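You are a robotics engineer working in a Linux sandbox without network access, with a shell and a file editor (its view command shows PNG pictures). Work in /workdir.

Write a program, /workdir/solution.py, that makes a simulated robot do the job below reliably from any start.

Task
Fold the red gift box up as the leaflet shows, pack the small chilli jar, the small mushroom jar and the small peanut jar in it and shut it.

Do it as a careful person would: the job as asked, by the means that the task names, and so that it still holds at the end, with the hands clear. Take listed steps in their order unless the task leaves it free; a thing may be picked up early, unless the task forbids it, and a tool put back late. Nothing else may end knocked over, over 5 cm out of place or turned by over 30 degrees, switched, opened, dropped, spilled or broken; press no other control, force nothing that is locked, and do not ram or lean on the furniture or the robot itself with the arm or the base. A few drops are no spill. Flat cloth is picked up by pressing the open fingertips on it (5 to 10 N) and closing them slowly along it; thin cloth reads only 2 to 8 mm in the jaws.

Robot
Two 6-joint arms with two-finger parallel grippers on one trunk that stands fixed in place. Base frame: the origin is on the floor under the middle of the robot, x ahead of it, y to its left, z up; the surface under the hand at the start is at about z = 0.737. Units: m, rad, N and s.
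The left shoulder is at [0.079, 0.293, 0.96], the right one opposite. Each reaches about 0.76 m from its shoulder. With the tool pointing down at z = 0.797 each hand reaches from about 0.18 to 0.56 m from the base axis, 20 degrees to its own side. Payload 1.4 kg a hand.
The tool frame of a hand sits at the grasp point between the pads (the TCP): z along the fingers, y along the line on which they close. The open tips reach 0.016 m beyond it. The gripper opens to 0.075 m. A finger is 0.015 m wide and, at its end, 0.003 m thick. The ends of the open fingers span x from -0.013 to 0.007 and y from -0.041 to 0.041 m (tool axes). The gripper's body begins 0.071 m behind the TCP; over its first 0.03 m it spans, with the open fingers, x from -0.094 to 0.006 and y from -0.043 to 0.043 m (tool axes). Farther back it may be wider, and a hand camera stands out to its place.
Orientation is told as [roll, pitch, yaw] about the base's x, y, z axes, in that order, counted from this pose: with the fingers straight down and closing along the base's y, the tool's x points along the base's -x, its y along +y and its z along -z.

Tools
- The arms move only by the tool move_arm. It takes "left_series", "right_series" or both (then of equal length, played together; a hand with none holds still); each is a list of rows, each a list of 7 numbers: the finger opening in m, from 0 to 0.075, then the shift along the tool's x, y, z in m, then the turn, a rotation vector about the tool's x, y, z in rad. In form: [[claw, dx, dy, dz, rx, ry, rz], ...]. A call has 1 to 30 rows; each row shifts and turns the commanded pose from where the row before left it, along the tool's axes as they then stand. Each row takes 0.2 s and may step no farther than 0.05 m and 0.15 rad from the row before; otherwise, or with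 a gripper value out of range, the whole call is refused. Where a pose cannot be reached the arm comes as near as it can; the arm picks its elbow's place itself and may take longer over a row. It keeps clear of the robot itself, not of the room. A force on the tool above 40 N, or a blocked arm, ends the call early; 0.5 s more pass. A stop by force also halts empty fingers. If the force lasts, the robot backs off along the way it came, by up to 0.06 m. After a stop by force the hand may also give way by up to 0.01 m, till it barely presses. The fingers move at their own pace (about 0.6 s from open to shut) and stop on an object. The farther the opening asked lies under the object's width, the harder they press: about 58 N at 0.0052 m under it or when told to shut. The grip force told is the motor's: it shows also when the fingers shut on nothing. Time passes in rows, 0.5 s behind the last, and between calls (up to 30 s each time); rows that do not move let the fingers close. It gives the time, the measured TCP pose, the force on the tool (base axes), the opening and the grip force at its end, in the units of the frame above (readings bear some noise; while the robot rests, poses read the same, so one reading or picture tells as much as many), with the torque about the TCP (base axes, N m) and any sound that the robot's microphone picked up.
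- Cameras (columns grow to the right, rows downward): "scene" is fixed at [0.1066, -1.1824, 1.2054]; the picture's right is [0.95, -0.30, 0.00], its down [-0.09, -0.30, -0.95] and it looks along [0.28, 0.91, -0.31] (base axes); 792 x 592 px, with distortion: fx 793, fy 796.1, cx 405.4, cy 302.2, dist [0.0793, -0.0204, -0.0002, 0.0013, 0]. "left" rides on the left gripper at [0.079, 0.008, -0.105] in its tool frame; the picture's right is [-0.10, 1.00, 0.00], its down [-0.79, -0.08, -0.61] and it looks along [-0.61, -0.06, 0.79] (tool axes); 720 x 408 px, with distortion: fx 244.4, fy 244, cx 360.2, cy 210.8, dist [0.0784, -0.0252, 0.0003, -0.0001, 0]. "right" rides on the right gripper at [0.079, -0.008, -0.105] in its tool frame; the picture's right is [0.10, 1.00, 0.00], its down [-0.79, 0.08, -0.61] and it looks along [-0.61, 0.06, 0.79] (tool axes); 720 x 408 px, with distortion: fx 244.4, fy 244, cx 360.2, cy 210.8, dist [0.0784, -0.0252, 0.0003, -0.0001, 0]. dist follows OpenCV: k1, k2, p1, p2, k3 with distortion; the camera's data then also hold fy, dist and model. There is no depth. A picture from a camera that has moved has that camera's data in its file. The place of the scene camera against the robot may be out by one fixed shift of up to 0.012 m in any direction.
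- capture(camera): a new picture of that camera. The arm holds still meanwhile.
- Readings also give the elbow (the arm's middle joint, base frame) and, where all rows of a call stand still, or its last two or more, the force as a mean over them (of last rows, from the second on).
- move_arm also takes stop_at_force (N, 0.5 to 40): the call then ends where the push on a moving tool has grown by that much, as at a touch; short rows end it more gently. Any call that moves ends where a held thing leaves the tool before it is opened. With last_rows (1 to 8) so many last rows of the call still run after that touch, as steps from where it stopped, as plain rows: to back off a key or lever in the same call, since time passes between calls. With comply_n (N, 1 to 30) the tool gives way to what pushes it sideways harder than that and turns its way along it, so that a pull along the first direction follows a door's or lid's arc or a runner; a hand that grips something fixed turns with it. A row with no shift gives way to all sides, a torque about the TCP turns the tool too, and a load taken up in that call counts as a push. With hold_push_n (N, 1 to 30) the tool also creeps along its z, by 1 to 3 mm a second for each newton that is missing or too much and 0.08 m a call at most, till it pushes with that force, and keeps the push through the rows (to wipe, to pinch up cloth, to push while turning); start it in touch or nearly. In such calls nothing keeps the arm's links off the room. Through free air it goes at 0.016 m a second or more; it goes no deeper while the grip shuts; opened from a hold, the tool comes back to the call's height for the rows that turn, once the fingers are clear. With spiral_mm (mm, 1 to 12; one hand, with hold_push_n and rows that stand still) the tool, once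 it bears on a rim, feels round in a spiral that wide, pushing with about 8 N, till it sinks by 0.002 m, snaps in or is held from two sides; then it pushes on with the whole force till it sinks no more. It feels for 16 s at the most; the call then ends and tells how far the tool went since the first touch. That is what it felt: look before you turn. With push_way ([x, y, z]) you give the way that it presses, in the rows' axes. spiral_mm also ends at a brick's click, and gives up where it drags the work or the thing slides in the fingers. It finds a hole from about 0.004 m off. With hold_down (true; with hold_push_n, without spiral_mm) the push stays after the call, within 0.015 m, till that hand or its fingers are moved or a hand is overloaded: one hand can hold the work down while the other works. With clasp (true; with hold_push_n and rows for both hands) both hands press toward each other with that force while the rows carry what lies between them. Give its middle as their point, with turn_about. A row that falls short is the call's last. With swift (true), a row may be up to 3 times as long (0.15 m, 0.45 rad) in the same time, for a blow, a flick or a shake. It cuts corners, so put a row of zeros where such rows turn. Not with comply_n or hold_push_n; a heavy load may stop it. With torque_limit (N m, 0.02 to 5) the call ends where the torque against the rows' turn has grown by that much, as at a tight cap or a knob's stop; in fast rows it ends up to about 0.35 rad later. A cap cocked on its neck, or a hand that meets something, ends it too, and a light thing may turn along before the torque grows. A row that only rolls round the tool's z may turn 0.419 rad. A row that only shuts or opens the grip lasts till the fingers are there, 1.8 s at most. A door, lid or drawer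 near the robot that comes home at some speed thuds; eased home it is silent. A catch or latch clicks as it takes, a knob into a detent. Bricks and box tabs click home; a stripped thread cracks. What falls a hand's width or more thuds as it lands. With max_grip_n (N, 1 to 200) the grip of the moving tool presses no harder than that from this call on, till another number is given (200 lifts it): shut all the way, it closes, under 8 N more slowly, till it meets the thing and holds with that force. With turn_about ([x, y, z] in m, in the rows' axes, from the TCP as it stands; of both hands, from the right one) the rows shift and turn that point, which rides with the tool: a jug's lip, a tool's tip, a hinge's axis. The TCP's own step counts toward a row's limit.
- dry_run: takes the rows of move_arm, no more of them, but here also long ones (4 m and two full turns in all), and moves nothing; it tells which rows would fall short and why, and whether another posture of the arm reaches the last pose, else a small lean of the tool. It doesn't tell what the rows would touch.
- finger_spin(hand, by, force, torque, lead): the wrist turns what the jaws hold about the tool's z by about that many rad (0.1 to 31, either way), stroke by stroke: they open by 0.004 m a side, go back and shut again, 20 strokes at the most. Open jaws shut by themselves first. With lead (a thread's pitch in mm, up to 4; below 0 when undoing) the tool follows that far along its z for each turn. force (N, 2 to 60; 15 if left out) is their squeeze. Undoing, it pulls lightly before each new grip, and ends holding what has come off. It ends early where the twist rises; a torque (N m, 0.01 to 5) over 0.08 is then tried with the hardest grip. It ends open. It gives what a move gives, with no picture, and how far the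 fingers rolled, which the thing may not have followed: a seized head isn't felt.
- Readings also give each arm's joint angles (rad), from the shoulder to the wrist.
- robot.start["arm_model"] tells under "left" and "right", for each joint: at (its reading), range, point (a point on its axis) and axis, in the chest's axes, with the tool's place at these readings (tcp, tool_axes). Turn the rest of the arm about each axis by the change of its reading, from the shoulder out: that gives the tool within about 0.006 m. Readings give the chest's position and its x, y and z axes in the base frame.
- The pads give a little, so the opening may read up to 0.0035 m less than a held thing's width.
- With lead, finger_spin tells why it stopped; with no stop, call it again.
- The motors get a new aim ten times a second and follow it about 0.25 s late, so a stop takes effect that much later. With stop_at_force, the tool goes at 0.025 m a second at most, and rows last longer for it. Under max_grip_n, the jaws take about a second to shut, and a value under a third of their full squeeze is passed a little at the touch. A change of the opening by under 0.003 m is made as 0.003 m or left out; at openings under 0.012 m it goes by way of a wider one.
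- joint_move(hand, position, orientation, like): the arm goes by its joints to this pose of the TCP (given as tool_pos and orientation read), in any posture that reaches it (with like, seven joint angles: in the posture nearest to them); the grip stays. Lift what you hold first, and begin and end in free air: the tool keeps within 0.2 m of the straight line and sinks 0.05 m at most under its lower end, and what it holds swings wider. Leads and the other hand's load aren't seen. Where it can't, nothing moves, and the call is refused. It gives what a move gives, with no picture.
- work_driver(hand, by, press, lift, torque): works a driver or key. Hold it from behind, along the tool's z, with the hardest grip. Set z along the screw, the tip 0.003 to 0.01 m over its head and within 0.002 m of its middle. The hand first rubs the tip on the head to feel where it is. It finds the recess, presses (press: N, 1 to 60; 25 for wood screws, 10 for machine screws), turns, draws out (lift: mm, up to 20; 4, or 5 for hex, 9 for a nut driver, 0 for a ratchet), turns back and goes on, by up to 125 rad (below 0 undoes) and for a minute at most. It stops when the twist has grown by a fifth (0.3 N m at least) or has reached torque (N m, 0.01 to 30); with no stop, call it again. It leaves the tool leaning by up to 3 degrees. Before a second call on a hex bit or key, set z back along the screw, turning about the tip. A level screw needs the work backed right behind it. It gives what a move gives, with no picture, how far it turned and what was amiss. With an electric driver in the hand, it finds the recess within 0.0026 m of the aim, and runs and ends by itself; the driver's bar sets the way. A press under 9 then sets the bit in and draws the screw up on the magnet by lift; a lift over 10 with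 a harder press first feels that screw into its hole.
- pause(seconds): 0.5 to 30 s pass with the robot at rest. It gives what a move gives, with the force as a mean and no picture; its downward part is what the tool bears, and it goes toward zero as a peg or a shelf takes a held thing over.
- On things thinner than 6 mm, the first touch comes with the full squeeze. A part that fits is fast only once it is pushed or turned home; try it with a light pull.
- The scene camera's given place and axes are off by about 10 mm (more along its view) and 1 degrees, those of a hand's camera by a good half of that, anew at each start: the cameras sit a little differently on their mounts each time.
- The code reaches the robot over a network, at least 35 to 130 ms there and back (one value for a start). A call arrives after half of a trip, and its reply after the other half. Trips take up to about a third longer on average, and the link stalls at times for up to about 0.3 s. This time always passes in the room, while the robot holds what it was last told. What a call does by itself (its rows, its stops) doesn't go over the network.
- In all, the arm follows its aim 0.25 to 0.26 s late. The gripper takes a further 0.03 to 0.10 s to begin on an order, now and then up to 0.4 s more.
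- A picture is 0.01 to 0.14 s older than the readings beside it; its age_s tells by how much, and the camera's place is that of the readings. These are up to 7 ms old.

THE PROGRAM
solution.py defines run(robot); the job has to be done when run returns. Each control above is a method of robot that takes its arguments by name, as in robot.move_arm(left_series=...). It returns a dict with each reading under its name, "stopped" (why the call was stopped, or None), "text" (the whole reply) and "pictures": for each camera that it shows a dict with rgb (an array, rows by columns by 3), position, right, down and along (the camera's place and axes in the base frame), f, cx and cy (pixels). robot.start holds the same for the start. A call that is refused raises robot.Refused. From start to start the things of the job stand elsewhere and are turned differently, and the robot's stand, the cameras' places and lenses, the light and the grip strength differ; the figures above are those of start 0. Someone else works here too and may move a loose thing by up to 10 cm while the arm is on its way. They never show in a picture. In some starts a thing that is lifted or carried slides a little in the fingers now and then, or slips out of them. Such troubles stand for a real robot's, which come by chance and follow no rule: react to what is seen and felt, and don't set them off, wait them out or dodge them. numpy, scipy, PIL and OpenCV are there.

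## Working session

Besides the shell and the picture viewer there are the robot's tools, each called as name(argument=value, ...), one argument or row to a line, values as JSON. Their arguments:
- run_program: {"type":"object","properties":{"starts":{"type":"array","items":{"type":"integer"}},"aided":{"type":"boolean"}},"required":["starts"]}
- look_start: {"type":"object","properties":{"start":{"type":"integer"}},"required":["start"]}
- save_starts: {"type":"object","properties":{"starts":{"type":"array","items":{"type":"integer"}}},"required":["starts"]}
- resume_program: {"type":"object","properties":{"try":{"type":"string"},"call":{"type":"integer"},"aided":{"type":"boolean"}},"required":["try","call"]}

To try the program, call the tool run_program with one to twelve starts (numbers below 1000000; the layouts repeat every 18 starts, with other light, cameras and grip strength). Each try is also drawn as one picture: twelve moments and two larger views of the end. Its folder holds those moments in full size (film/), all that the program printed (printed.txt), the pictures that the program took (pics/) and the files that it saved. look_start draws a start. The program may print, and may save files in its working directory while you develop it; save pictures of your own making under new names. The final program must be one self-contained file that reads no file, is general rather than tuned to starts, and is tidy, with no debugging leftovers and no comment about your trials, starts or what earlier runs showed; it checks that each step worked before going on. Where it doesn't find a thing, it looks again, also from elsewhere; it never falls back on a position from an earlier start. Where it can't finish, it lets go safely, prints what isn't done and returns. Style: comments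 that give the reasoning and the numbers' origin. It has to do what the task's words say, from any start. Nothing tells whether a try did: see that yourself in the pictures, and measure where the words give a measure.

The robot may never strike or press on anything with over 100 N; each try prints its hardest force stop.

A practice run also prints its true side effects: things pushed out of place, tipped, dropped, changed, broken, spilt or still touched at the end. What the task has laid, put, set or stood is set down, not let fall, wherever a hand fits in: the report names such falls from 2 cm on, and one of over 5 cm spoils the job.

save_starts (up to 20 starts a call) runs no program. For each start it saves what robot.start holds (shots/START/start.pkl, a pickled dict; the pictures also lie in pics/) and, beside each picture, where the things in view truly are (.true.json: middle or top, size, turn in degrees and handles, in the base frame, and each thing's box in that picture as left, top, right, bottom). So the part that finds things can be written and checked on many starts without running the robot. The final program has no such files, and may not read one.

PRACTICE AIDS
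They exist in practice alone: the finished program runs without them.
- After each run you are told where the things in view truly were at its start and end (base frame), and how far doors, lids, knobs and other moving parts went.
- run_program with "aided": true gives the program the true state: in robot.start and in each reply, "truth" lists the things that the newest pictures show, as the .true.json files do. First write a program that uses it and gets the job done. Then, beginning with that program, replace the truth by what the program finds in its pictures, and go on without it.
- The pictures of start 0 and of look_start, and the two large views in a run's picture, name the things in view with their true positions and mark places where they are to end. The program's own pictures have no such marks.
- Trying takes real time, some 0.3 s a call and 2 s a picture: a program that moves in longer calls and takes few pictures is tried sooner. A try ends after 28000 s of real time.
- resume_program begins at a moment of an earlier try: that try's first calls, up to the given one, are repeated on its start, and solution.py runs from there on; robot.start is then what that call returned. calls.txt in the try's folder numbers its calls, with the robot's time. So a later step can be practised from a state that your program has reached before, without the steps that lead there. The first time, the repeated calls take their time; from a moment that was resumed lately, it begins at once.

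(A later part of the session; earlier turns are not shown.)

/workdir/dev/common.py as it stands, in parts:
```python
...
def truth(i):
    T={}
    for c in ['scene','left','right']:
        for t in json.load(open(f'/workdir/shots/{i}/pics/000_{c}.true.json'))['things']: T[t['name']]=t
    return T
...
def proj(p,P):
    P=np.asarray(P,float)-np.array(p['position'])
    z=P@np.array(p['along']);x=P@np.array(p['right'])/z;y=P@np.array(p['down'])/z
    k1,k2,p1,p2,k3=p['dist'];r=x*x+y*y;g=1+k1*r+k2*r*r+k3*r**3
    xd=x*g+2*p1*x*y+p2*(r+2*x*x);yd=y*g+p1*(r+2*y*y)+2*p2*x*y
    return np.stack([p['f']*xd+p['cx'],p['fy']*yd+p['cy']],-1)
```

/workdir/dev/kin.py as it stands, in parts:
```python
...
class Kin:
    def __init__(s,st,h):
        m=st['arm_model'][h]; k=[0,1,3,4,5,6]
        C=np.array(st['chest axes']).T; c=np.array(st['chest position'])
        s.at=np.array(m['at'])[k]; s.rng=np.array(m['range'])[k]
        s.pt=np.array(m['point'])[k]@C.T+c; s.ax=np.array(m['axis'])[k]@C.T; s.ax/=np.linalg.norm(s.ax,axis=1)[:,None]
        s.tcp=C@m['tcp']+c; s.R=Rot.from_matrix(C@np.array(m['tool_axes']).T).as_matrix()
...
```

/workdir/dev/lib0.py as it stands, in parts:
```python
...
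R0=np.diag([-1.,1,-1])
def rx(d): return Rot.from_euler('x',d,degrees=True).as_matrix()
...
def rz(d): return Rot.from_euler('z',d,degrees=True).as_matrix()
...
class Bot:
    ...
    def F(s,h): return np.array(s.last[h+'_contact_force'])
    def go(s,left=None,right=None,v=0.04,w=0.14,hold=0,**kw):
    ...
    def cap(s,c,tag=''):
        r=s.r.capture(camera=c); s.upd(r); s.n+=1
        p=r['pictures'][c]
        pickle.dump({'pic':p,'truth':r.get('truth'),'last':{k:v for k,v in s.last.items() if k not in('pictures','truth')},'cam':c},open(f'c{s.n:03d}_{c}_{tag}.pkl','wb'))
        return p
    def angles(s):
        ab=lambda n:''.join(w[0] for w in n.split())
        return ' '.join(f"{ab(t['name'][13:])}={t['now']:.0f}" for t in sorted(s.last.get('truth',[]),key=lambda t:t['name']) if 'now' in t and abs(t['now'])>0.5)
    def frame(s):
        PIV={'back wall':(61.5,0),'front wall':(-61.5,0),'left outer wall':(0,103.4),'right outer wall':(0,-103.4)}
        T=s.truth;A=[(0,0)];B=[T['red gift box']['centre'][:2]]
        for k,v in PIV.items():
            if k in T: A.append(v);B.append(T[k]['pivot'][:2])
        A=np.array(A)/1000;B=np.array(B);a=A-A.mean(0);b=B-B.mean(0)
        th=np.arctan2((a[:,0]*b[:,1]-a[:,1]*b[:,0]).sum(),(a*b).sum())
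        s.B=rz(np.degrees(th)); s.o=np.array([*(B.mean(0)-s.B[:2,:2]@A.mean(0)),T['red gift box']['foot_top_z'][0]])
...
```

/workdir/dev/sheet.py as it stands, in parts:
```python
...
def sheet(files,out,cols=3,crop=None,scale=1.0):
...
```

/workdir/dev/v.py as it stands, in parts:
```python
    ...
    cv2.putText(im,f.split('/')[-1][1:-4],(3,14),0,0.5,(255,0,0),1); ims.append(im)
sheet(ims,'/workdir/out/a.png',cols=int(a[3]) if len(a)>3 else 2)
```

run_program(
  starts=[12],
  aided=true,
)

```text
start 12: the program ran to its end; ended at 53 s after 24 calls; force stops 0; side effects: giftbox is still touched; picture: runs/012_start12/film.png
truly, at the start (base frame, m): red gift box middle [0.41, 0.004, 0.737], turned -94.0 degrees; small chilli jar middle [0.498, 0.3, 0.755], turned -107.0 degrees; red gift box inside top [0.413, 0.003, 0.738], turned -94.0 degrees; small mushroom jar middle [0.661, 0.23, 0.755], turned -100.0 degrees; small peanut jar middle [0.446, -0.357, 0.755], turned 10.0 degrees; red gift box right front ear middle [0.309, -0.118, 0.737], turned to -0.0 degrees (shut 90.0, open 0.0); red gift box left front ear middle [0.325, 0.137, 0.737], turned to -0.0 degrees (shut 90.0, open 0.0); red gift box front wall middle [0.316, 0.01, 0.737], turned to 0.0 degrees (shut 90.0, open 0.0); red gift box right outer wall middle [0.401, -0.132, 0.737], turned to 0.0 degrees (shut 90.0, open 0.0); red gift box left outer wall middle [0.418, 0.139, 0.737], turned to 0.0 degrees (shut 90.0, open 0.0); red gift box left wall top middle [0.421, 0.175, 0.737], turned to 0.0 degrees (shut 90.0, open 0.0); red gift box right wall top middle [0.399, -0.168, 0.737], turned to 0.0 degrees (shut 90.0, open 0.0); red gift box left inner wall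 middle [0.423, 0.21, 0.737], turned to 0.0 degrees (shut 90.0, open 0.0); red gift box right inner wall middle [0.396, -0.203, 0.737], turned to 0.0 degrees (shut 90.0, open 0.0); red gift box right back ear middle [0.494, -0.129, 0.737], turned to 0.0 degrees (shut 90.0, open 0.0); red gift box left back ear middle [0.51, 0.125, 0.737], turned to 0.0 degrees (shut 90.0, open 0.0)
truly, at the end (base frame, m): red gift box middle [0.412, -0.001, 0.737], turned -94.0 degrees; small chilli jar middle [0.498, 0.3, 0.755], turned -107.0 degrees; red gift box inside top [0.416, -0.001, 0.738], turned -94.0 degrees; small mushroom jar middle [0.661, 0.23, 0.755], turned -100.0 degrees; small peanut jar middle [0.457, -0.299, 0.755], turned -8.0 degrees; red gift box right wall top middle [0.401, -0.172, 0.737], turned to 2.7 degrees (shut 90.0, open 0.0); red gift box right inner wall middle [0.398, -0.207, 0.738], turned to -1.6 degrees (shut 90.0, open 0.0); red gift box right outer wall middle [0.403, -0.136, 0.737], turned to 0.1 degrees (shut 90.0, open 0.0); red gift box back wall middle [0.506, -0.007, 0.737], turned to 0.0 degrees (shut 90.0, open 0.0); red gift box front wall middle [0.318, 0.005, 0.737], turned to 0.0 degrees (shut 90.0, open 0.0); red gift box right front ear middle [0.311, -0.122, 0.737], turned to 0.1 degrees (shut 90.0, open 0.0); red gift box left outer wall middle [0.42, 0.135, 0.737], turned to 0.0 degrees (shut 90.0, open 0.0); red gift box right back ear middle [0.496, -0.134, 0.737], turned to 0.1 degrees (shut 90.0, open 0.0); red gift box left back ear middle [0.512, 0.121, 0.737], turned to 0.0 degrees (shut 90.0, open 0.0); red gift box left front ear middle [0.327, 0.132, 0.737], turned to 0.0 degrees (shut 90.0, open 0.0); red gift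 box left wall top middle [0.423, 0.171, 0.737], turned to 0.0 degrees (shut 90.0, open 0.0)
truly, parts that move: red gift box right front ear turns from 90 (shut) to 0 (open) degrees: -0 at the start, -0 to 0.1 on the way, 0.1 at the end; red gift box left front ear turns from 90 (shut) to 0 (open) degrees: -0 at the start, -0 to -0 on the way, 0 at the end; red gift box front wall turns from 90 (shut) to 0 (open) degrees: 0 at the start, 0 to 0 on the way, 0 at the end; red gift box right outer wall turns from 90 (shut) to 0 (open) degrees: 0 at the start, 0 to 13.5 on the way, 0.1 at the end; red gift box left outer wall turns from 90 (shut) to 0 (open) degrees: 0 at the start, 0 to 0 on the way, 0 at the end; red gift box left wall top turns from 90 (shut) to 0 (open) degrees: 0 at the start, 0 to 0 on the way, 0 at the end; red gift box right wall top turns from 90 (shut) to 0 (open) degrees: 0 at the start, 0 to 13.6 on the way, 2.7 at the end; red gift box left inner wall turns from 90 (shut) to 0 (open) degrees: 0 at the start, 0 to 0 on the way, 0 at the end
   [-234.6   16.3] [-2.8  1.1] riw=2 row=4 rwt=2
   [-231.7   34.7] [-3.4 -0.1] riw=7 row=7 rwt=7
   [-218.9   60.9] [-4.2  0.7] riw=13 row=14 rwt=14
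   [-182.3   84.6] [-1.   0.1] riw=-2 rwt=3
   [-144.9  107.9] [-1.2 -0.3] riw=-2 rwt=3
free  riw=-2 rwt=3 box [2, -4, 2] -94.0 0
   [-104.7   33.6] [ 0.  -1.4] riw=-2 rwt=3
back  riw=-2 rwt=3 box [3, -4, 2] -94.0 0
wait  riw=-2 rwt=3 box [3, -4, 2] -94.0 0
   [-90.7  32.3] [ 1.1 -1.6] riw=-2 rwt=3
back  riw=-2 rwt=3 box [3, -4, 2] -94.0 0
wait  riw=-2 rwt=3 box [3, -4, 2] -94.0 0
   [-75.3  31.8] [0.  0.3] riw=-2 rwt=3
back  riw=-2 rwt=3 box [3, -5, 2] -94.0 0
wait  riw=-2 rwt=3 box [3, -5, 2] -94.0 0
   [-61.2  32.6] [ 0.3 -1. ] riw=-2 rwt=3
back  riw=-2 rwt=3 box [3, -5, 2] -94.0 0
wait  riw=-2 rwt=3 box [3, -5, 2] -94.0 0
```

```bash
cd /workdir
python3 - <<'E'
import sys; sys.path.insert(0,'dev')
from kin import *
import glob
ims=[]
for f,plane in (('c005','xz'),('c001','xzo'),('c002','yz'),('c003','yz')):
    d=pickle.load(open(glob.glob(f'runs/003*/{f}*.pkl')[0],'rb'));l=d['last'];p=d['pic']
    o=np.array(l['right_tool_pos']);R=Rot.from_euler('xyz',l['right_orientation']).as_matrix()@R0
    s=0.3
    a=np.arange(140,-130,-s) if plane[0]=='x' else np.arange(-135,135,s)
    A,Z=np.meshgrid(a,np.arange(-150,30,s))
    P=np.stack([A,A*0-(40 if plane=='xzo' else 0),Z],-1) if plane[0]=='x' else np.stack([A*0-5,A,Z],-1)
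    uv=proj(p,o+P/1000@R.T).astype(np.float32)
    im=cv2.remap(p['rgb'][...,::-1],uv[...,0],uv[...,1],cv2.INTER_CUBIC)
    im=(255*(im/255)**0.6).astype(np.uint8)
    for v in range(-140,141,20):
        c=int(np.argmin(abs(a-v))); im[::4,c]=(0,255,255); cv2.putText(im,str(v),(c,595),0,0.4,(255,0,0))
    for v in range(-140,30,20):
        r=int((v+150)/s); im[r,::4]=(0,255,255); cv2.putText(im,str(v),(0,r),0,0.4,(255,0,0))
    ims.append(im); print(R.T@(p['position']-o))
sheet(ims,'out/a.png',cols=2)
E
```

```text
[ 0.10442499 -0.35942406 -0.11167275]
[ 0.10143704 -0.36218061 -0.10674209]
[-0.35826346 -0.10663452 -0.11349113]
[-0.35878694 -0.10428606 -0.11350545]
```

View /workdir/out/a.png

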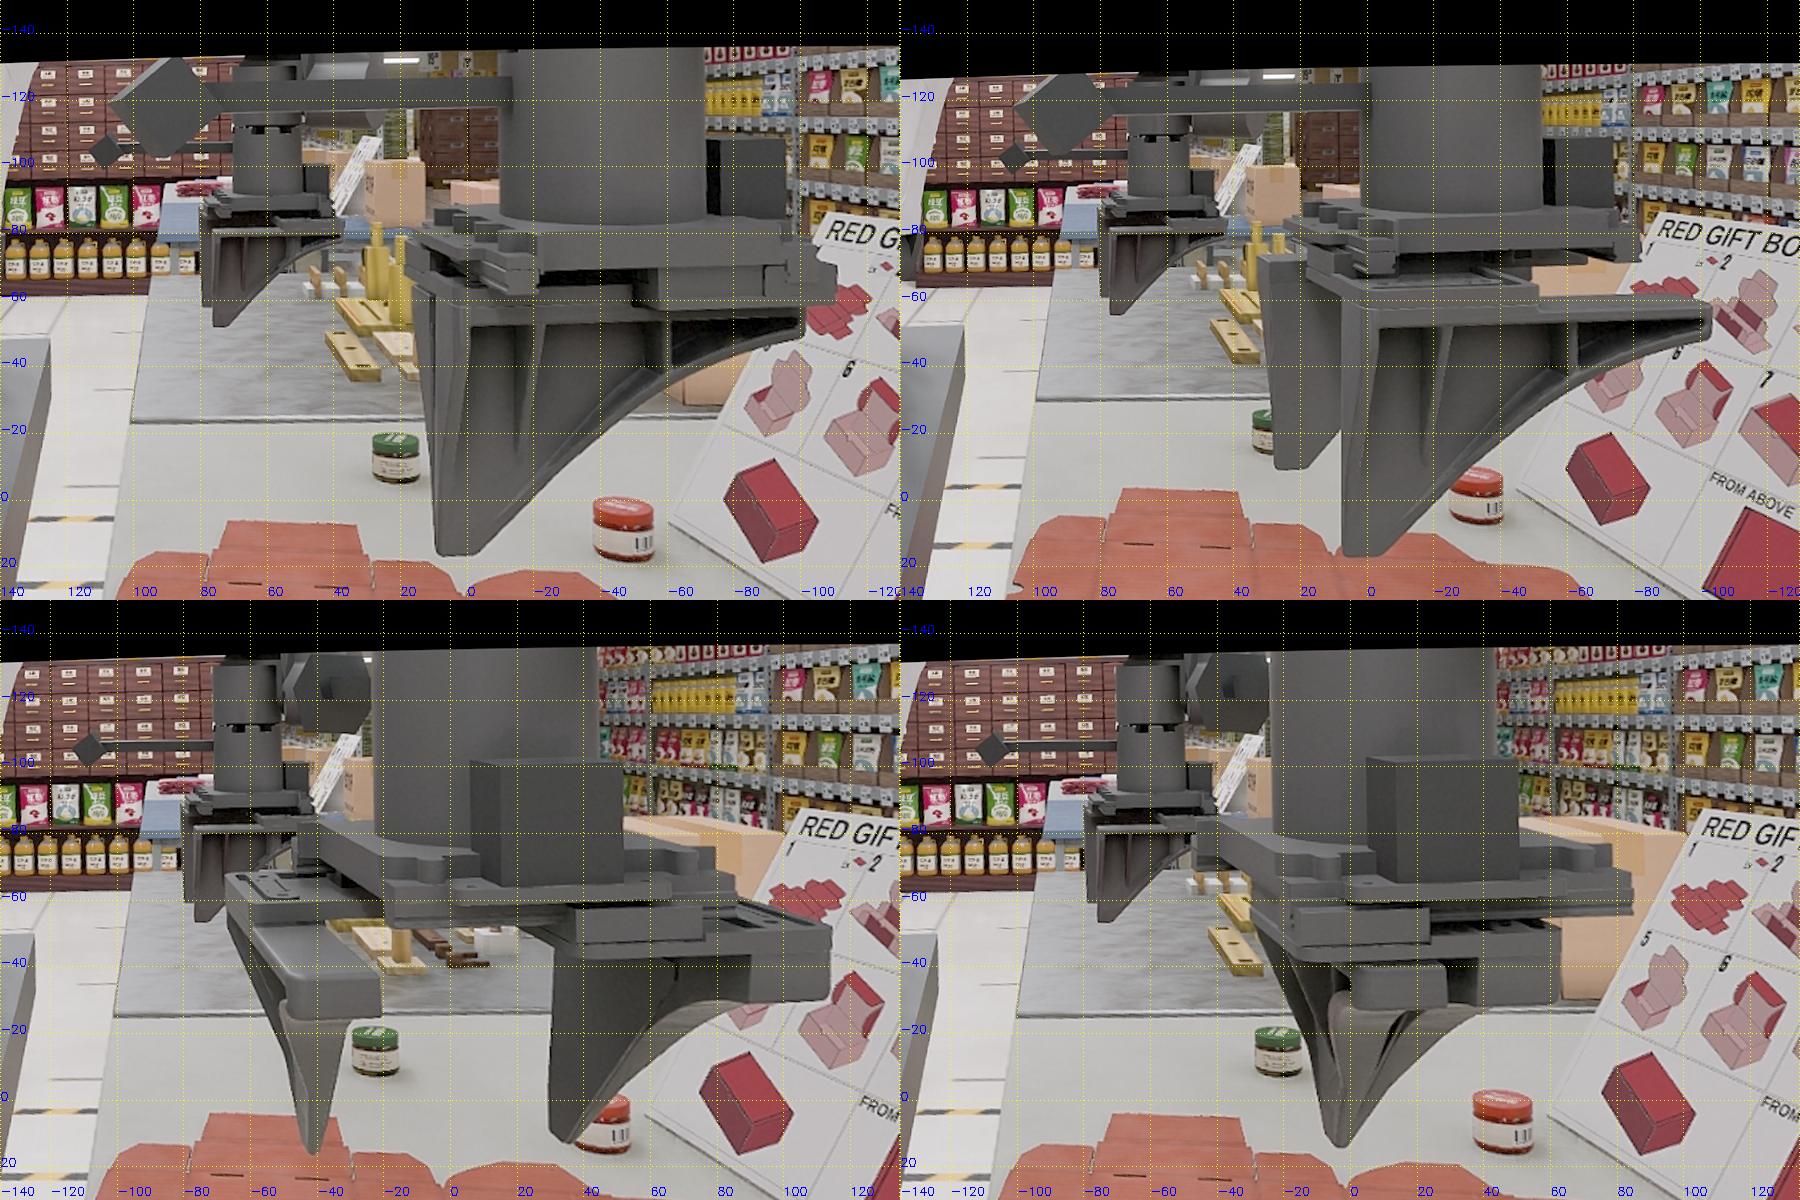

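```bash
cd /workdir
cat > solution.py <<'E'
import sys; sys.path.insert(0,'/workdir/dev')
from lib0 import *
np.set_printoptions(suppress=True)
def run(robot):
    b=Bot(robot); b.frame()
    tip=(1,-37.5,16); g=0.075
    pr=lambda:print('  ',b.tip('right',tip,True)[1:].round(0),b.tip('right',tip)[1:].round(1),b.F('right')[1:],b.angles())
    P=lambda y,z,l=10:b.P(-90,y,z,rx(l),g,tip)
    A=lambda a,r,l=10:P(-100-r*np.cos(np.radians(a)),r*np.sin(np.radians(a))+z,l)
    b.go(left=b.P(-90,70,40,rx(-30),g=0),right=P(-168,30)); 
    b.go(left=b.P(-90,72,-30,rx(-30)),right=P(-168,-4),v=0.01,hold=1)
    z=b.tip('right',tip)[2]-0.5
    b.go(right=[P(-168,z),A(0,42)],v=0.004); pr()
    for a in (10,20,30,40,50): b.go(right=A(a,44),v=0.003); pr()
    b.go(right=P(-115,30),v=0.003); pr()
    b.cap('right')
    b.go(right=[P(-150,45)],v=0.02); pr()
    b.go(right=[P(-168,20)],hold=10); pr()
    b.go(right=[P(-168,5,30)]); 
    for y,zz in [(-125,20),(-102,30),(-85,28),(-70,18)]:
        b.go(right=[P(-140,6,30),P(y,zz,30)],v=0.01); pr()
        b.go(right=[P(-105,30,30),P(-140,8,30),P(-168,8,30)],v=0.02); print('back',b.angles())
        b.go(right=P(-168,8,30),hold=15); print('wait',b.angles())
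    b.last=robot.pause(seconds=20); print(b.angles())
E
```

```text
(no output)
```

run_program(
  starts=[12],
  aided=true,
)

```text
start 12: the program ran to its end; ended at 73 s after 26 calls; force stops 0; side effects: giftbox front is still touched; picture: runs/013_start12/film.png
truly, at the start (base frame, m): red gift box middle [0.41, 0.004, 0.737], turned -94.0 degrees; small chilli jar middle [0.498, 0.3, 0.755], turned -107.0 degrees; red gift box inside top [0.413, 0.003, 0.738], turned -94.0 degrees; small mushroom jar middle [0.661, 0.23, 0.755], turned -100.0 degrees; small peanut jar middle [0.446, -0.357, 0.755], turned 10.0 degrees; red gift box right front ear middle [0.309, -0.118, 0.737], turned to -0.0 degrees (shut 90.0, open 0.0); red gift box left front ear middle [0.325, 0.137, 0.737], turned to -0.0 degrees (shut 90.0, open 0.0); red gift box front wall middle [0.316, 0.01, 0.737], turned to 0.0 degrees (shut 90.0, open 0.0); red gift box right outer wall middle [0.401, -0.132, 0.737], turned to 0.0 degrees (shut 90.0, open 0.0); red gift box left outer wall middle [0.418, 0.139, 0.737], turned to 0.0 degrees (shut 90.0, open 0.0); red gift box left wall top middle [0.421, 0.175, 0.737], turned to 0.0 degrees (shut 90.0, open 0.0); red gift box right wall top middle [0.399, -0.168, 0.737], turned to 0.0 degrees (shut 90.0, open 0.0); red gift box left inner wall middle [0.423, 0.21, 0.737], turned to 0.0 degrees (shut 90.0, open 0.0); red gift box right inner wall middle [0.396, -0.203, 0.737], turned to 0.0 degrees (shut 90.0, open 0.0); red gift box right back ear middle [0.494, -0.129, 0.737], turned to 0.0 degrees (shut 90.0, open 0.0); red gift box left back ear middle [0.51, 0.125, 0.737], turned to 0.0 degrees (shut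 90.0, open 0.0)
truly, at the end (base frame, m): red gift box middle [0.412, -0.006, 0.737], turned -93.0 degrees; small chilli jar middle [0.498, 0.3, 0.755], turned -107.0 degrees; red gift box inside top [0.416, -0.006, 0.738], turned -93.0 degrees; small mushroom jar middle [0.661, 0.23, 0.755], turned -100.0 degrees; small peanut jar middle [0.446, -0.357, 0.755], turned 10.0 degrees; red gift box right front ear middle [0.312, -0.128, 0.737], turned to -0.0 degrees (shut 90.0, open 0.0); red gift box left front ear middle [0.327, 0.127, 0.737], turned to 0.0 degrees (shut 90.0, open 0.0); red gift box front wall middle [0.318, -0.001, 0.737], turned to 0.0 degrees (shut 90.0, open 0.0); red gift box right outer wall middle [0.404, -0.142, 0.737], turned to -0.0 degrees (shut 90.0, open 0.0); red gift box left outer wall middle [0.42, 0.13, 0.737], turned to 0.0 degrees (shut 90.0, open 0.0); red gift box right wall top middle [0.402, -0.178, 0.737], turned to -0.0 degrees (shut 90.0, open 0.0); red gift box right inner wall middle [0.4, -0.213, 0.737], turned to -0.0 degrees (shut 90.0, open 0.0); red gift box left wall top middle [0.422, 0.166, 0.737], turned to -0.0 degrees (shut 90.0, open 0.0); red gift box left inner wall middle [0.424, 0.201, 0.737], turned to -0.0 degrees (shut 90.0, open 0.0); red gift box left back ear middle [0.512, 0.116, 0.737], turned to 0.0 degrees (shut 90.0, open 0.0); red gift box right back ear middle [0.497, -0.139, 0.737], turned to 0.0 degrees (shut 90.0, open 0.0)
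truly, parts that move: red gift box right front ear turns from 90 (shut) to 0 (open) degrees: -0 at the start, -0 to 9.5 on the way, -0 at the end; red gift box left front ear turns from 90 (shut) to 0 (open) degrees: -0 at the start, -0 to -0 on the way, 0 at the end; red gift box front wall turns from 90 (shut) to 0 (open) degrees: 0 at the start, 0 to 0 on the way, 0 at the end; red gift box right outer wall turns from 90 (shut) to 0 (open) degrees: 0 at the start, 0 to 0 on the way, -0 at the end; red gift box left outer wall turns from 90 (shut) to 0 (open) degrees: 0 at the start, 0 to 0 on the way, 0 at the end; red gift box left wall top turns from 90 (shut) to 0 (open) degrees: 0 at the start, 0 to 0 on the way, -0 at the end; red gift box right wall top turns from 90 (shut) to 0 (open) degrees: 0 at the start, 0 to 0 on the way, -0 at the end; red gift box left inner wall turns from 90 (shut) to 0 (open) degrees: 0 at the start, 0 to 0 on the way, -0 at the end
   [-142.    0.] [-153.     1.2] [-3.3  0.2] 
   [-143.    8.] [-153.3    4.7] [-2.  -0.6] rfe=4
   [-141.   15.] [-152.7   10.9] [-1.4 -1.5] rfe=10
   [-138.   22.] [-140.4   19.7] [-1.6 -0.2] 
   [-134.   28.] [-136.6   26.2] [-0.5 -0.4] 
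   [-128.   34.] [-129.4   32.4] [-0.7 -0.2] 
   [-115.   30.] [-116.1   31.3] [-1.8 -0.5] 
   [-150.   45.] [-148.9   44. ] [ 1.1 -1.4] 
   [-168.   20.] [-166.4   21.7] [0.  1.1] 
   [-125.   20.] [-129.    16.7] [-0.3  0.3] 
back 
wait 
   [-102.   30.] [-100.9   29. ] [ 0.2 -0.5] 
back 
wait 
   [-85.  28.] [-85.1  29.8] [-0.8  0.2] 
back 
wait 
   [-70.  18.] [-69.6  19. ] [-1.3  0.7] 
back 
wait
```

```bash
cd /workdir && cat > solution.py <<'E'
import sys; sys.path.insert(0,'/workdir/dev')
from lib0 import *
np.set_printoptions(suppress=True)
def run(robot):
    b=Bot(robot); b.frame()
    tip=(1,-37.5,16); g=0.075
    pr=lambda:print('  ',b.tip('right',tip,True)[1:].round(0),b.tip('right',tip)[1:].round(1),b.F('right')[1:],b.angles(),round((b.B.T@(b.truth['red gift box']['centre']-b.o))[1]*1000))
    P=lambda y,z,l=10:b.P(-85,y,z,rx(l),g,tip)
    A=lambda a,r,l=10:P(-100-r*np.cos(np.radians(a)),r*np.sin(np.radians(a))+z,l)
    ang=lambda:b.truth['right front ear']['now']
    b.go(left=b.P(-90,55,40,g=0.075),right=P(-168,30)); 
    b.go(left=b.P(-90,55,-30),v=0.01,hold=1)
    for lean,over in [(10,15),(25,15),(45,20),(10,30),(45,40)]:
        b.frame(); print(lean,over)
        b.go(right=[P(-166,30,lean),P(-166,8,lean)]); b.go(right=P(-166,-5,lean),v=0.005)
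        z=b.tip('right',tip)[2]
        b.go(right=[P(-155+over,z-4,lean),P(-155+over,z-1,lean)],v=0.004); pr()
        b.go(right=[P(-155+over,z+10,lean)],v=0.003); pr()
        if ang()>3:
            b.go(right=[P(-155+over,z+10,lean)],hold=10); pr()
            for a in (20,30,40,50):
                b.go(right=A(a,55-over*0.8,lean),v=0.003); pr()
                if ang()<5: break
        if ang()>30: break
        b.go(right=[P(-168,30,lean)])
    else: return
    b.go(right=P(-115,30),v=0.003); pr()
    b.cap('right')
    b.go(right=[P(-150,45)],v=0.02); pr()
    b.go(right=[P(-168,20)],hold=10); pr()
    b.go(right=[P(-168,2,50)]); 
    for y,zz in [(-125,20),(-102,30),(-85,28),(-70,18)]:
        b.go(right=[P(-140,2,50),P(y,zz,50)],v=0.01); pr()
        b.go(right=[P(-105,30,50),P(-140,8,50),P(-168,2,50)],v=0.02); print('back',b.angles())
        b.go(right=P(-168,2,50),hold=15); print('wait',b.angles())
    b.last=robot.pause(seconds=20); print(b.angles())
E
```

```text
(no output)
```

run_program(
  starts=[12],
  aided=true,
)

```text
start 12: the program ran to its end; ended at 116 s after 54 calls; force stops 0; side effects: giftbox front is still touched; picture: runs/014_start12/film.png
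truly, at the start (base frame, m): red gift box middle [0.41, 0.004, 0.737], turned -94.0 degrees; small chilli jar middle [0.498, 0.3, 0.755], turned -107.0 degrees; red gift box inside top [0.413, 0.003, 0.738], turned -94.0 degrees; small mushroom jar middle [0.661, 0.23, 0.755], turned -100.0 degrees; small peanut jar middle [0.446, -0.357, 0.755], turned 10.0 degrees; red gift box right front ear middle [0.309, -0.118, 0.737], turned to -0.0 degrees (shut 90.0, open 0.0); red gift box left front ear middle [0.325, 0.137, 0.737], turned to -0.0 degrees (shut 90.0, open 0.0); red gift box front wall middle [0.316, 0.01, 0.737], turned to 0.0 degrees (shut 90.0, open 0.0); red gift box right outer wall middle [0.401, -0.132, 0.737], turned to 0.0 degrees (shut 90.0, open 0.0); red gift box left outer wall middle [0.418, 0.139, 0.737], turned to 0.0 degrees (shut 90.0, open 0.0); red gift box left wall top middle [0.421, 0.175, 0.737], turned to 0.0 degrees (shut 90.0, open 0.0); red gift box right wall top middle [0.399, -0.168, 0.737], turned to 0.0 degrees (shut 90.0, open 0.0); red gift box left inner wall middle [0.423, 0.21, 0.737], turned to 0.0 degrees (shut 90.0, open 0.0); red gift box right inner wall middle [0.396, -0.203, 0.737], turned to 0.0 degrees (shut 90.0, open 0.0); red gift box right back ear middle [0.494, -0.129, 0.737], turned to 0.0 degrees (shut 90.0, open 0.0); red gift box left back ear middle [0.51, 0.125, 0.737], turned to 0.0 degrees (shut 90.0, open 0.0)
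truly, at the end (base frame, m): red gift box middle [0.41, 0.005, 0.737], turned -94.0 degrees; small chilli jar middle [0.498, 0.3, 0.755], turned -107.0 degrees; red gift box inside top [0.414, 0.004, 0.738], turned -94.0 degrees; small mushroom jar middle [0.661, 0.23, 0.755], turned -100.0 degrees; small peanut jar middle [0.446, -0.357, 0.755], turned 10.0 degrees; red gift box right front ear middle [0.309, -0.114, 0.748], turned to 24.2 degrees (shut 90.0, open 0.0); red gift box front wall middle [0.316, 0.011, 0.737], turned to 0.0 degrees (shut 90.0, open 0.0); red gift box left front ear middle [0.325, 0.138, 0.737], turned to 0.0 degrees (shut 90.0, open 0.0); red gift box right wall top middle [0.399, -0.167, 0.737], turned to 0.0 degrees (shut 90.0, open 0.0); red gift box right outer wall middle [0.401, -0.131, 0.737], turned to -0.0 degrees (shut 90.0, open 0.0); red gift box right inner wall middle [0.396, -0.202, 0.737], turned to 0.0 degrees (shut 90.0, open 0.0); red gift box left outer wall middle [0.419, 0.14, 0.737], turned to 0.0 degrees (shut 90.0, open 0.0); red gift box left wall top middle [0.421, 0.176, 0.737], turned to -0.0 degrees (shut 90.0, open 0.0); red gift box left inner wall middle [0.423, 0.211, 0.737], turned to -0.0 degrees (shut 90.0, open 0.0); red gift box right back ear middle [0.494, -0.128, 0.737], turned to 0.0 degrees (shut 90.0, open 0.0); red gift box back wall middle [0.504, -0.001, 0.737], turned to -0.0 degrees (shut 90.0, open 0.0)
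truly, parts that move: red gift box right front ear turns from 90 (shut) to 0 (open) degrees: -0 at the start, -0 to 53.6 on the way, 24.2 at the end; red gift box left front ear turns from 90 (shut) to 0 (open) degrees: -0 at the start, -0 to -0 on the way, 0 at the end; red gift box front wall turns from 90 (shut) to 0 (open) degrees: 0 at the start, 0 to 0 on the way, 0 at the end; red gift box right outer wall turns from 90 (shut) to 0 (open) degrees: 0 at the start, 0 to 0 on the way, -0 at the end; red gift box left outer wall turns from 90 (shut) to 0 (open) degrees: 0 at the start, 0 to 0 on the way, 0 at the end; red gift box left wall top turns from 90 (shut) to 0 (open) degrees: 0 at the start, 0 to 0 on the way, -0 at the end; red gift box right wall top turns from 90 (shut) to 0 (open) degrees: 0 at the start, 0 to 0 on the way, 0 at the end; red gift box left inner wall turns from 90 (shut) to 0 (open) degrees: 0 at the start, 0 to 0 on the way, -0 at the end
10 15
   [-140.   -1.] [-151.8    0.9] [-1.3  2. ]  0
   [-140.   10.] [-144.7    7.4] [-0.2 -0.8]  0
25 15
   [-140.    2.] [-147.3    3.9] [-1.1  0.8]  0
   [-140.   13.] [-145.4    9.2] [-0.8 -0.6] rfe=1 0
45 20
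   [-135.    3.] [-148.7    5.6] [-9.   9.7] rfe=1 1
   [-135.   14.] [-148.8    6.5] [-4.9 -0.4] rfe=1 1
10 30
   [-125.   -0.] [-143.8    0.4] [-4.   1.3] rfe=1 0
   [-125.   11.] [-143.6    5. ] [-2.3 -1.4] rfe=5 0
   [-125.   11.] [-143.6    5. ] [-2.7  0.3] rfe=5 0
   [-129.   11.] [-143.7    6.8] [-1.6 -0.1] rfe=7 0
   [-127.   16.] [-143.2   11.1] [-1.3 -1.2] rfe=11 0
   [-124.   21.] [-142.2   14.8] [-2.3 -0.5] rfe=15 0
   [-120.   24.] [-140.6   19. ] [-4.2  1.5] rfe=19 0
45 40
   [-115.    3.] [-120.3    6.7] [-3.9  3.2] rfe=27 0
   [-115.   14.] [-119.4    7.7] [-1.  -1.3] rfe=28 0
   [-115.   14.] [-119.4    7.6] [-0.8 -1.6] rfe=28 0
   [-122.   12.] [-123.4    7.5] [-0.2 -0.8] rfe=26 0
   [-120.   15.] [-123.2   10. ] [ 0.4 -0.7] rfe=28 0
   [-118.   19.] [-122.2   11.7] [-1.2 -1.5] rfe=29 0
   [-115.   22.] [-119.7   15.3] [-0.3 -2. ] rfe=33 0
   [-115.   30.] [-119.7   27.6] [-1.4 -0.9] rfe=54 0
   [-150.   45.] [-149.4   42.2] [ 1.1 -1.2] rfe=24 0
   [-168.   20.] [-167.7   19.9] [-0.5  0.2] rfe=24 0
   [-125.   20.] [-125.6   16. ] [ 1.6 -1.8] rfe=28 0
back rfe=24
wait rfe=24
   [-102.   30.] [-108.8   20.9] [-1.8 -1.8] rfe=44 0
back rfe=24
wait rfe=24
   [-85.  28.] [-99.3  14.6] [-4.1 -0.6] rfe=46 0
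back rfe=24
wait rfe=24
   [-70.  18.] [-92.7   8.9] [-12.2   7.6] rfe=47 0
back rfe=24
wait rfe=24
rfe=24
```

```bash
cd /workdir
cat > solution.py <<'E'
import sys; sys.path.insert(0,'/workdir/dev')
from lib0 import *
np.set_printoptions(suppress=True)
def run(robot):
    b=Bot(robot); b.frame()
    tip=(1,-37.5,16); g=0.075; X=-85
    pr=lambda:print('  ',b.tip('right',tip,True)[1:].round(0),b.tip('right',tip)[1:].round(1),b.F('right')[1:],b.angles(),round((b.B.T@(b.truth['red gift box']['centre']-b.o))[1]*1000))
    P=lambda y,z,l=10:b.P(X,y,z,rx(l),g,tip)
    A=lambda a,r,l=10:P(-100-r*np.cos(np.radians(a)),r*np.sin(np.radians(a))+z,l)
    b.go(left=b.P(-60,55,40,rz(-60),g=0.075),right=P(-168,30)); 
    b.go(left=b.P(-60,55,-35,rz(-60)),v=0.01,hold=1)
    for X,E,lean in [(0,-237,45),(85,-155,55),(-85,-155,45)]:
        print(X,lean)
        b.go(right=[P(E-12,50,lean),P(E-12,8,lean)]); b.go(right=P(E-12,-5,lean),v=0.005)
        z=b.tip('right',tip)[2]
        for over in (15,25,35,45):
            b.go(right=[P(E+over,z-3,lean)],v=0.006); pr()
            if b.tip('right',tip)[1]>E+22: break
        if X!=-85: b.go(right=[P(E-15,z,lean),P(E-15,50,lean)],v=0.02); pr()
    b.go(right=P(-115,30,45),v=0.005); pr()
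    b.go(right=[P(-175,20,45)],v=0.02); pr()
    g=0; tip=(1,3,16)
    b.go(right=[P(-200,40,45)],hold=3); b.go(right=P(-175,8,45))
    for a in (70,90,110,130,150,170):
        b.go(right=[P(-140,8,45)]+[A(k,35,max(45-max(k-60,0),0)) for k in range(30,a+1,20)],v=0.015); pr()
        b.go(right=[A(k,35,max(45-max(k-60,0),0)) for k in range(a,29,-20)]+[P(-150,8,45)],v=0.02); print('back',b.angles())
        if a==130: b.last=robot.pause(seconds=20); print(b.angles()); b.cap('right')
E
```

```text
(no output)
```

run_program(
  starts=[12],
  aided=true,
)

```text
start 12: the program ran to its end; ended at 84 s after 39 calls; force stops 0; side effects: none; picture: runs/015_start12/film.png
truly, at the start (base frame, m): red gift box middle [0.41, 0.004, 0.737], turned -94.0 degrees; small chilli jar middle [0.498, 0.3, 0.755], turned -107.0 degrees; red gift box inside top [0.413, 0.003, 0.738], turned -94.0 degrees; small mushroom jar middle [0.661, 0.23, 0.755], turned -100.0 degrees; small peanut jar middle [0.446, -0.357, 0.755], turned 10.0 degrees; red gift box right front ear middle [0.309, -0.118, 0.737], turned to -0.0 degrees (shut 90.0, open 0.0); red gift box left front ear middle [0.325, 0.137, 0.737], turned to -0.0 degrees (shut 90.0, open 0.0); red gift box front wall middle [0.316, 0.01, 0.737], turned to 0.0 degrees (shut 90.0, open 0.0); red gift box right outer wall middle [0.401, -0.132, 0.737], turned to 0.0 degrees (shut 90.0, open 0.0); red gift box left outer wall middle [0.418, 0.139, 0.737], turned to 0.0 degrees (shut 90.0, open 0.0); red gift box left wall top middle [0.421, 0.175, 0.737], turned to 0.0 degrees (shut 90.0, open 0.0); red gift box right wall top middle [0.399, -0.168, 0.737], turned to 0.0 degrees (shut 90.0,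 open 0.0); red gift box left inner wall middle [0.423, 0.21, 0.737], turned to 0.0 degrees (shut 90.0, open 0.0); red gift box right inner wall middle [0.396, -0.203, 0.737], turned to 0.0 degrees (shut 90.0, open 0.0); red gift box right back ear middle [0.494, -0.129, 0.737], turned to 0.0 degrees (shut 90.0, open 0.0); red gift box left back ear middle [0.51, 0.125, 0.737], turned to 0.0 degrees (shut 90.0, open 0.0)
truly, at the end (base frame, m): red gift box middle [0.413, 0.033, 0.737], turned -89.0 degrees; small chilli jar middle [0.498, 0.3, 0.755], turned -107.0 degrees; red gift box inside top [0.417, 0.033, 0.738], turned -89.0 degrees; small mushroom jar middle [0.661, 0.23, 0.755], turned -100.0 degrees; small peanut jar middle [0.446, -0.357, 0.755], turned 10.0 degrees; red gift box right front ear middle [0.323, -0.096, 0.737], turned to 0.0 degrees (shut 90.0, open 0.0); red gift box front wall middle [0.32, 0.031, 0.737], turned to -0.0 degrees (shut 90.0, open 0.0); red gift box left front ear middle [0.318, 0.159, 0.737], turned to 0.0 degrees (shut 90.0, open 0.0); red gift box left outer wall middle [0.411, 0.169, 0.737], turned to 0.0 degrees (shut 90.0, open 0.0); red gift box right outer wall middle [0.416, -0.103, 0.737], turned to 0.0 degrees (shut 90.0, open 0.0); red gift box right wall top middle [0.416, -0.139, 0.737], turned to 0.0 degrees (shut 90.0, open 0.0); red gift box right inner wall middle [0.417, -0.174, 0.737], turned to -0.0 degrees (shut 90.0, open 0.0); red gift box left wall top middle [0.41, 0.205, 0.737], turned to 0.0 degrees (shut 90.0, open 0.0); red gift box back wall middle [0.507, 0.035, 0.737], turned to 0.0 degrees (shut 90.0, open 0.0); red gift box left back ear middle [0.504, 0.162, 0.737], turned to 0.0 degrees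 (shut 90.0, open 0.0); red gift box left inner wall middle [0.41, 0.24, 0.737], turned to -0.0 degrees (shut 90.0, open 0.0)
truly, parts that move: red gift box right front ear turns from 90 (shut) to 0 (open) degrees: -0 at the start, -0 to 0.2 on the way, 0 at the end; red gift box left front ear turns from 90 (shut) to 0 (open) degrees: -0 at the start, -0 to -0 on the way, 0 at the end; red gift box front wall turns from 90 (shut) to 0 (open) degrees: 0 at the start, 0 to 0 on the way, -0 at the end; red gift box right outer wall turns from 90 (shut) to 0 (open) degrees: 0 at the start, 0 to 0.1 on the way, 0 at the end; red gift box left outer wall turns from 90 (shut) to 0 (open) degrees: 0 at the start, 0 to 0 on the way, 0 at the end; red gift box left wall top turns from 90 (shut) to 0 (open) degrees: 0 at the start, 0 to 0 on the way, 0 at the end; red gift box right wall top turns from 90 (shut) to 0 (open) degrees: 0 at the start, 0 to 0 on the way, 0 at the end; red gift box left inner wall turns from 90 (shut) to 0 (open) degrees: 0 at the start, 0 to 0 on the way, -0 at the end
0 45
   [-222.   -1.] [-236.1    2.5] [-6.6  5.7]  0
   [-212.   -1.] [-230.4    2.4] [-7.8  6.3]  4
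   [-202.   -1.] [-223.3    2.6] [-7.7  4.5]  11
   [-192.   -1.] [-215.1    3.1] [-7.9  5.3]  18
   [-252.   50.] [-250.9   46.4] [-0.6 -1.4]  18
85 55
   [-140.    1.] [-148.3    5.9] [-2.8  1.7]  18
   [-130.    1.] [-140.     5.9] [-4.   3.8]  18
   [-120.    1.] [-132.5    6.3] [-3.   1.4]  18
   [-170.   50.] [-169.4   44.8] [-0.8 -2. ]  18
-85 45
   [-140.    1.] [-142.     5.7] [-1.5  3.8]  18
   [-130.    1.] [-140.5    6. ] [-8.6  8.8]  18
   [-120.    1.] [-133.9    5.8] [-9.9  8.2]  22
   [-110.    1.] [-125.7    6.1] [-10.4   9.1]  29
   [-115.   30.] [-118.3   27.3] [-0.9 -0.4]  29
   [-175.   20.] [-175.5   21.1] [0.9 1.2]  29
   [-112.   37.] [-113.6   35.4] [-0.7 -0.2]  29
back 
   [-100.   39.] [-101.    40.4] [0.3 0.5]  29
back 
STOP stopped in row 11 (right hand): the arm was blocked (forearm on the other arm); the commanded pose is now the measured one
   [-94.  39.] [-94.2  38.6] [ 0.8 -0.4]  29
STOP right hand out of reach, approached as far as the arm can: row 1 (row 1: the arm would meet the other arm; short by 0.008 m and 0.122 rad)
back 
STOP stopped in row 15 (left hand): the arm was blocked (arm near the other arm); the commanded pose is now the measured one
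   [-99.  40.] [-99.2  40.1] [ 1.  -0.5]  29
STOP right hand out of reach, approached as far as the arm can: row 1 (row 1: the arm would meet the other arm; short by 0.006 m and 0.052 rad)
back 

STOP right hand out of reach, approached as far as the arm can: row 15 (row 15: the arm would meet the other arm; short by 0.008 m and 0.14 rad)
   [-96.  36.] [-95.8  36.2] [-1.9 -0.1]  29
STOP right hand out of reach, approached as far as the arm can: row 1 (row 1: the arm would meet the other arm; short by 0.015 m and 0.07 rad)
back 
STOP right hand out of reach, approached as far as the arm can: row 15 (row 15: the arm would meet the other arm; short by 0.008 m and 0.14 rad)
   [-95.  40.] [-95.1  40.2] [-0.2  0.5]  29
STOP right hand out of reach, approached as far as the arm can: row 1 (row 1: the arm would meet the other arm; short by 0.015 m and 0.052 rad)
back
```

```bash
cd /workdir
cat > solution.py <<'E'
import sys; sys.path.insert(0,'/workdir/dev')
from lib0 import *
np.set_printoptions(suppress=True)
def run(robot):
    b=Bot(robot); b.frame()
    tip=(1,-37.5,16); g=0.075; X=-85
    pr=lambda t='':print(t,'  ',b.tip('right',tip,True)[1:].round(0),b.tip('right',tip)[1:].round(1),b.F('right')[1:],b.truth['right front ear']['now'],round((b.B.T@(b.truth['red gift box']['centre']-b.o))[1]*1000))
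    P=lambda y,z,l=10:b.P(X,y,z,rx(l),g,tip)
    A=lambda a,r,l=10:P(-92-r*np.cos(np.radians(a)),r*np.sin(np.radians(a))+z,l)
    b.go(left=b.P(-90,110,40,g=0.075),right=P(-168,30)); 
    b.go(left=b.P(-90,110,-35),v=0.01,hold=1)
    b.go(right=[P(-160,8)]); b.go(right=P(-160,-5),v=0.005)
    z=b.tip('right',tip)[2]
    b.go(right=[P(-122,z-4),P(-122,z+20)],v=0.005); pr()
    b.go(right=[P(-165,z+20)],v=0.02); pr('back')
    b.go(right=[P(-165,z+5,45),P(-125,z+5,45)],v=0.01); pr()
    b.go(right=[P(-175,z+5,45)],v=0.02); pr('back')
    g=0; tip=(1,3,16)
    b.go(right=[P(-200,40,45)],hold=3); b.go(right=P(-175,8,45))
    for a in (50,70,90,110,130,150,170):
        b.go(right=[P(-135,8,45)]+[A(k,35,max(45-max(k-60,0),0)) for k in range(30,a+1,20)],v=0.015); pr()
        b.go(right=[A(k,35,max(45-max(k-60,0),0)) for k in range(a,29,-20)]+[P(-150,8,45)],v=0.02); pr('back')
        if a==130: b.last=robot.pause(seconds=20); print(b.angles()); b.cap('right')
E
```

```text
(no output)
```

run_program(
  starts=[12],
  aided=true,
)

```text
start 12: the program ran to its end; ended at 74 s after 26 calls; force stops 0; side effects: giftbox front is still touched; giftbox right front ear is still touched; giftbox left front ear is still touched; picture: runs/016_start12/film.png
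truly, at the start (base frame, m): red gift box middle [0.41, 0.004, 0.737], turned -94.0 degrees; small chilli jar middle [0.498, 0.3, 0.755], turned -107.0 degrees; red gift box inside top [0.413, 0.003, 0.738], turned -94.0 degrees; small mushroom jar middle [0.661, 0.23, 0.755], turned -100.0 degrees; small peanut jar middle [0.446, -0.357, 0.755], turned 10.0 degrees; red gift box right front ear middle [0.309, -0.118, 0.737], turned to -0.0 degrees (shut 90.0, open 0.0); red gift box left front ear middle [0.325, 0.137, 0.737], turned to -0.0 degrees (shut 90.0, open 0.0); red gift box front wall middle [0.316, 0.01, 0.737], turned to 0.0 degrees (shut 90.0, open 0.0); red gift box right outer wall middle [0.401, -0.132, 0.737], turned to 0.0 degrees (shut 90.0, open 0.0); red gift box left outer wall middle [0.418, 0.139, 0.737], turned to 0.0 degrees (shut 90.0, open 0.0); red gift box left wall top middle [0.421, 0.175, 0.737], turned to 0.0 degrees (shut 90.0, open 0.0); red gift box right wall top middle [0.399, -0.168, 0.737], turned to 0.0 degrees (shut 90.0, open 0.0); red gift box left inner wall middle [0.423, 0.21, 0.737], turned to 0.0 degrees (shut 90.0, open 0.0); red gift box right inner wall middle [0.396, -0.203, 0.737], turned to 0.0 degrees (shut 90.0, open 0.0); red gift box right back ear middle [0.494, -0.129, 0.737], turned to 0.0 degrees (shut 90.0, open 0.0); red gift box left back ear middle [0.51, 0.125, 0.737], turned to 0.0 degrees (shut 90.0, open 0.0)
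truly, at the end (base frame, m): red gift box middle [0.41, 0.007, 0.737], turned -94.0 degrees; small chilli jar middle [0.498, 0.3, 0.755], turned -107.0 degrees; red gift box inside top [0.414, 0.006, 0.738], turned -94.0 degrees; small mushroom jar middle [0.661, 0.23, 0.755], turned -100.0 degrees; small peanut jar middle [0.446, -0.357, 0.755], turned 10.0 degrees; red gift box left front ear middle [0.326, 0.14, 0.737], turned to -0.0 degrees (shut 90.0, open 0.0); red gift box right front ear middle [0.309, -0.114, 0.737], turned to -0.0 degrees (shut 90.0, open 0.0); red gift box right wall top middle [0.398, -0.165, 0.737], turned to -0.0 degrees (shut 90.0, open 0.0); red gift box right outer wall middle [0.401, -0.129, 0.737], turned to 0.0 degrees (shut 90.0, open 0.0); red gift box right inner wall middle [0.396, -0.2, 0.737], turned to -0.0 degrees (shut 90.0, open 0.0); red gift box left outer wall middle [0.419, 0.142, 0.737], turned to 0.0 degrees (shut 90.0, open 0.0); red gift box left wall top middle [0.421, 0.178, 0.737], turned to -0.0 degrees (shut 90.0, open 0.0); red gift box front wall middle [0.316, 0.013, 0.737], turned to 0.0 degrees (shut 90.0, open 0.0); red gift box left inner wall middle [0.424, 0.213, 0.737], turned to -0.0 degrees (shut 90.0, open 0.0); red gift box right back ear middle [0.494, -0.127, 0.737], turned to 0.0 degrees (shut 90.0, open 0.0); red gift box left back ear middle [0.511, 0.128, 0.737], turned to 0.0 degrees (shut 90.0, open 0.0)
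truly, parts that move: red gift box right front ear turns from 90 (shut) to 0 (open) degrees: -0 at the start, -0 to 14.6 on the way, -0 at the end; red gift box left front ear turns from 90 (shut) to 0 (open) degrees: -0 at the start, -0 to -0 on the way, -0 at the end; red gift box front wall turns from 90 (shut) to 0 (open) degrees: 0 at the start, 0 to 0 on the way, 0 at the end; red gift box right outer wall turns from 90 (shut) to 0 (open) degrees: 0 at the start, 0 to 0 on the way, 0 at the end; red gift box left outer wall turns from 90 (shut) to 0 (open) degrees: 0 at the start, 0 to 0 on the way, 0 at the end; red gift box left wall top turns from 90 (shut) to 0 (open) degrees: 0 at the start, 0 to 0 on the way, -0 at the end; red gift box right wall top turns from 90 (shut) to 0 (open) degrees: 0 at the start, 0 to 0 on the way, -0 at the end; red gift box left inner wall turns from 90 (shut) to 0 (open) degrees: 0 at the start, 0 to 0 on the way, -0 at the end
    [-122.   21.] [-142.    15.7] [-0.5 -2.3] 14.6 0
back    [-165.   21.] [-166.3   19.2] [ 0.6 -0.5] 0.1 0
    [-125.    6.] [-145.3    6. ] [-13.3  11. ] 0.5 3
back    [-175.    6.] [-174.9    6.1] [ 1.5 -1.5] 0.5 3
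    [-114.   27.] [-143.4   10. ] [-11.8   2.7] -0.0 3
back    [-150.    8.] [-149.9    8.7] [-0.3  0.8] -0.0 3
    [-104.   34.] [-105.6   32. ] [-1.1 -1.2] -0.0 3
back    [-150.    8.] [-148.2    9. ] [0.6 0.5] -0.0 3
    [-92.  36.] [-91.9  36.3] [-1.   0.5] -0.0 3
back    [-150.    8.] [-147.8    9.2] [1.7 1.2] -0.0 3
    [-80.  34.] [-79.8  33.9] [-2.2  0.9] 0.0 3
back    [-150.    8.] [-147.6    9.6] [ 0.5 -0.1] -0.0 3
    [-70.  27.] [-70.7  28.4] [-2.1  1. ] 0.0 3
back    [-150.    8.] [-148.6    9.8] [ 0.2 -1.5] -0.0 3

    [-62.  18.] [-61.3  18.2] [-1.8  1. ] 0.0 3
back    [-150.    8.] [-148.8    9. ] [0.7 3. ] -0.0 3
    [-58.   7.] [-58.1   7.1] [-1.6  0.8] 0.0 3
back    [-150.    8.] [-147.4    9.1] [0.9 0.5] -0.0 3
```

```bash
cd /workdir && python3 - <<'E'
s=open('solution.py').read()
s=s.replace("""    b.go(right=[P(-165,z+20)],v=0.02); pr('back')
""","""    for y,dz in [(-120,28),(-118,36),(-114,42)]:
        b.go(right=[P(y,z+dz)],v=0.005); pr()
    b.go(right=[P(-165,z+42)],v=0.02); pr('back')
""")
open('solution.py','w').write(s)
E
```

```text
(no output)
```

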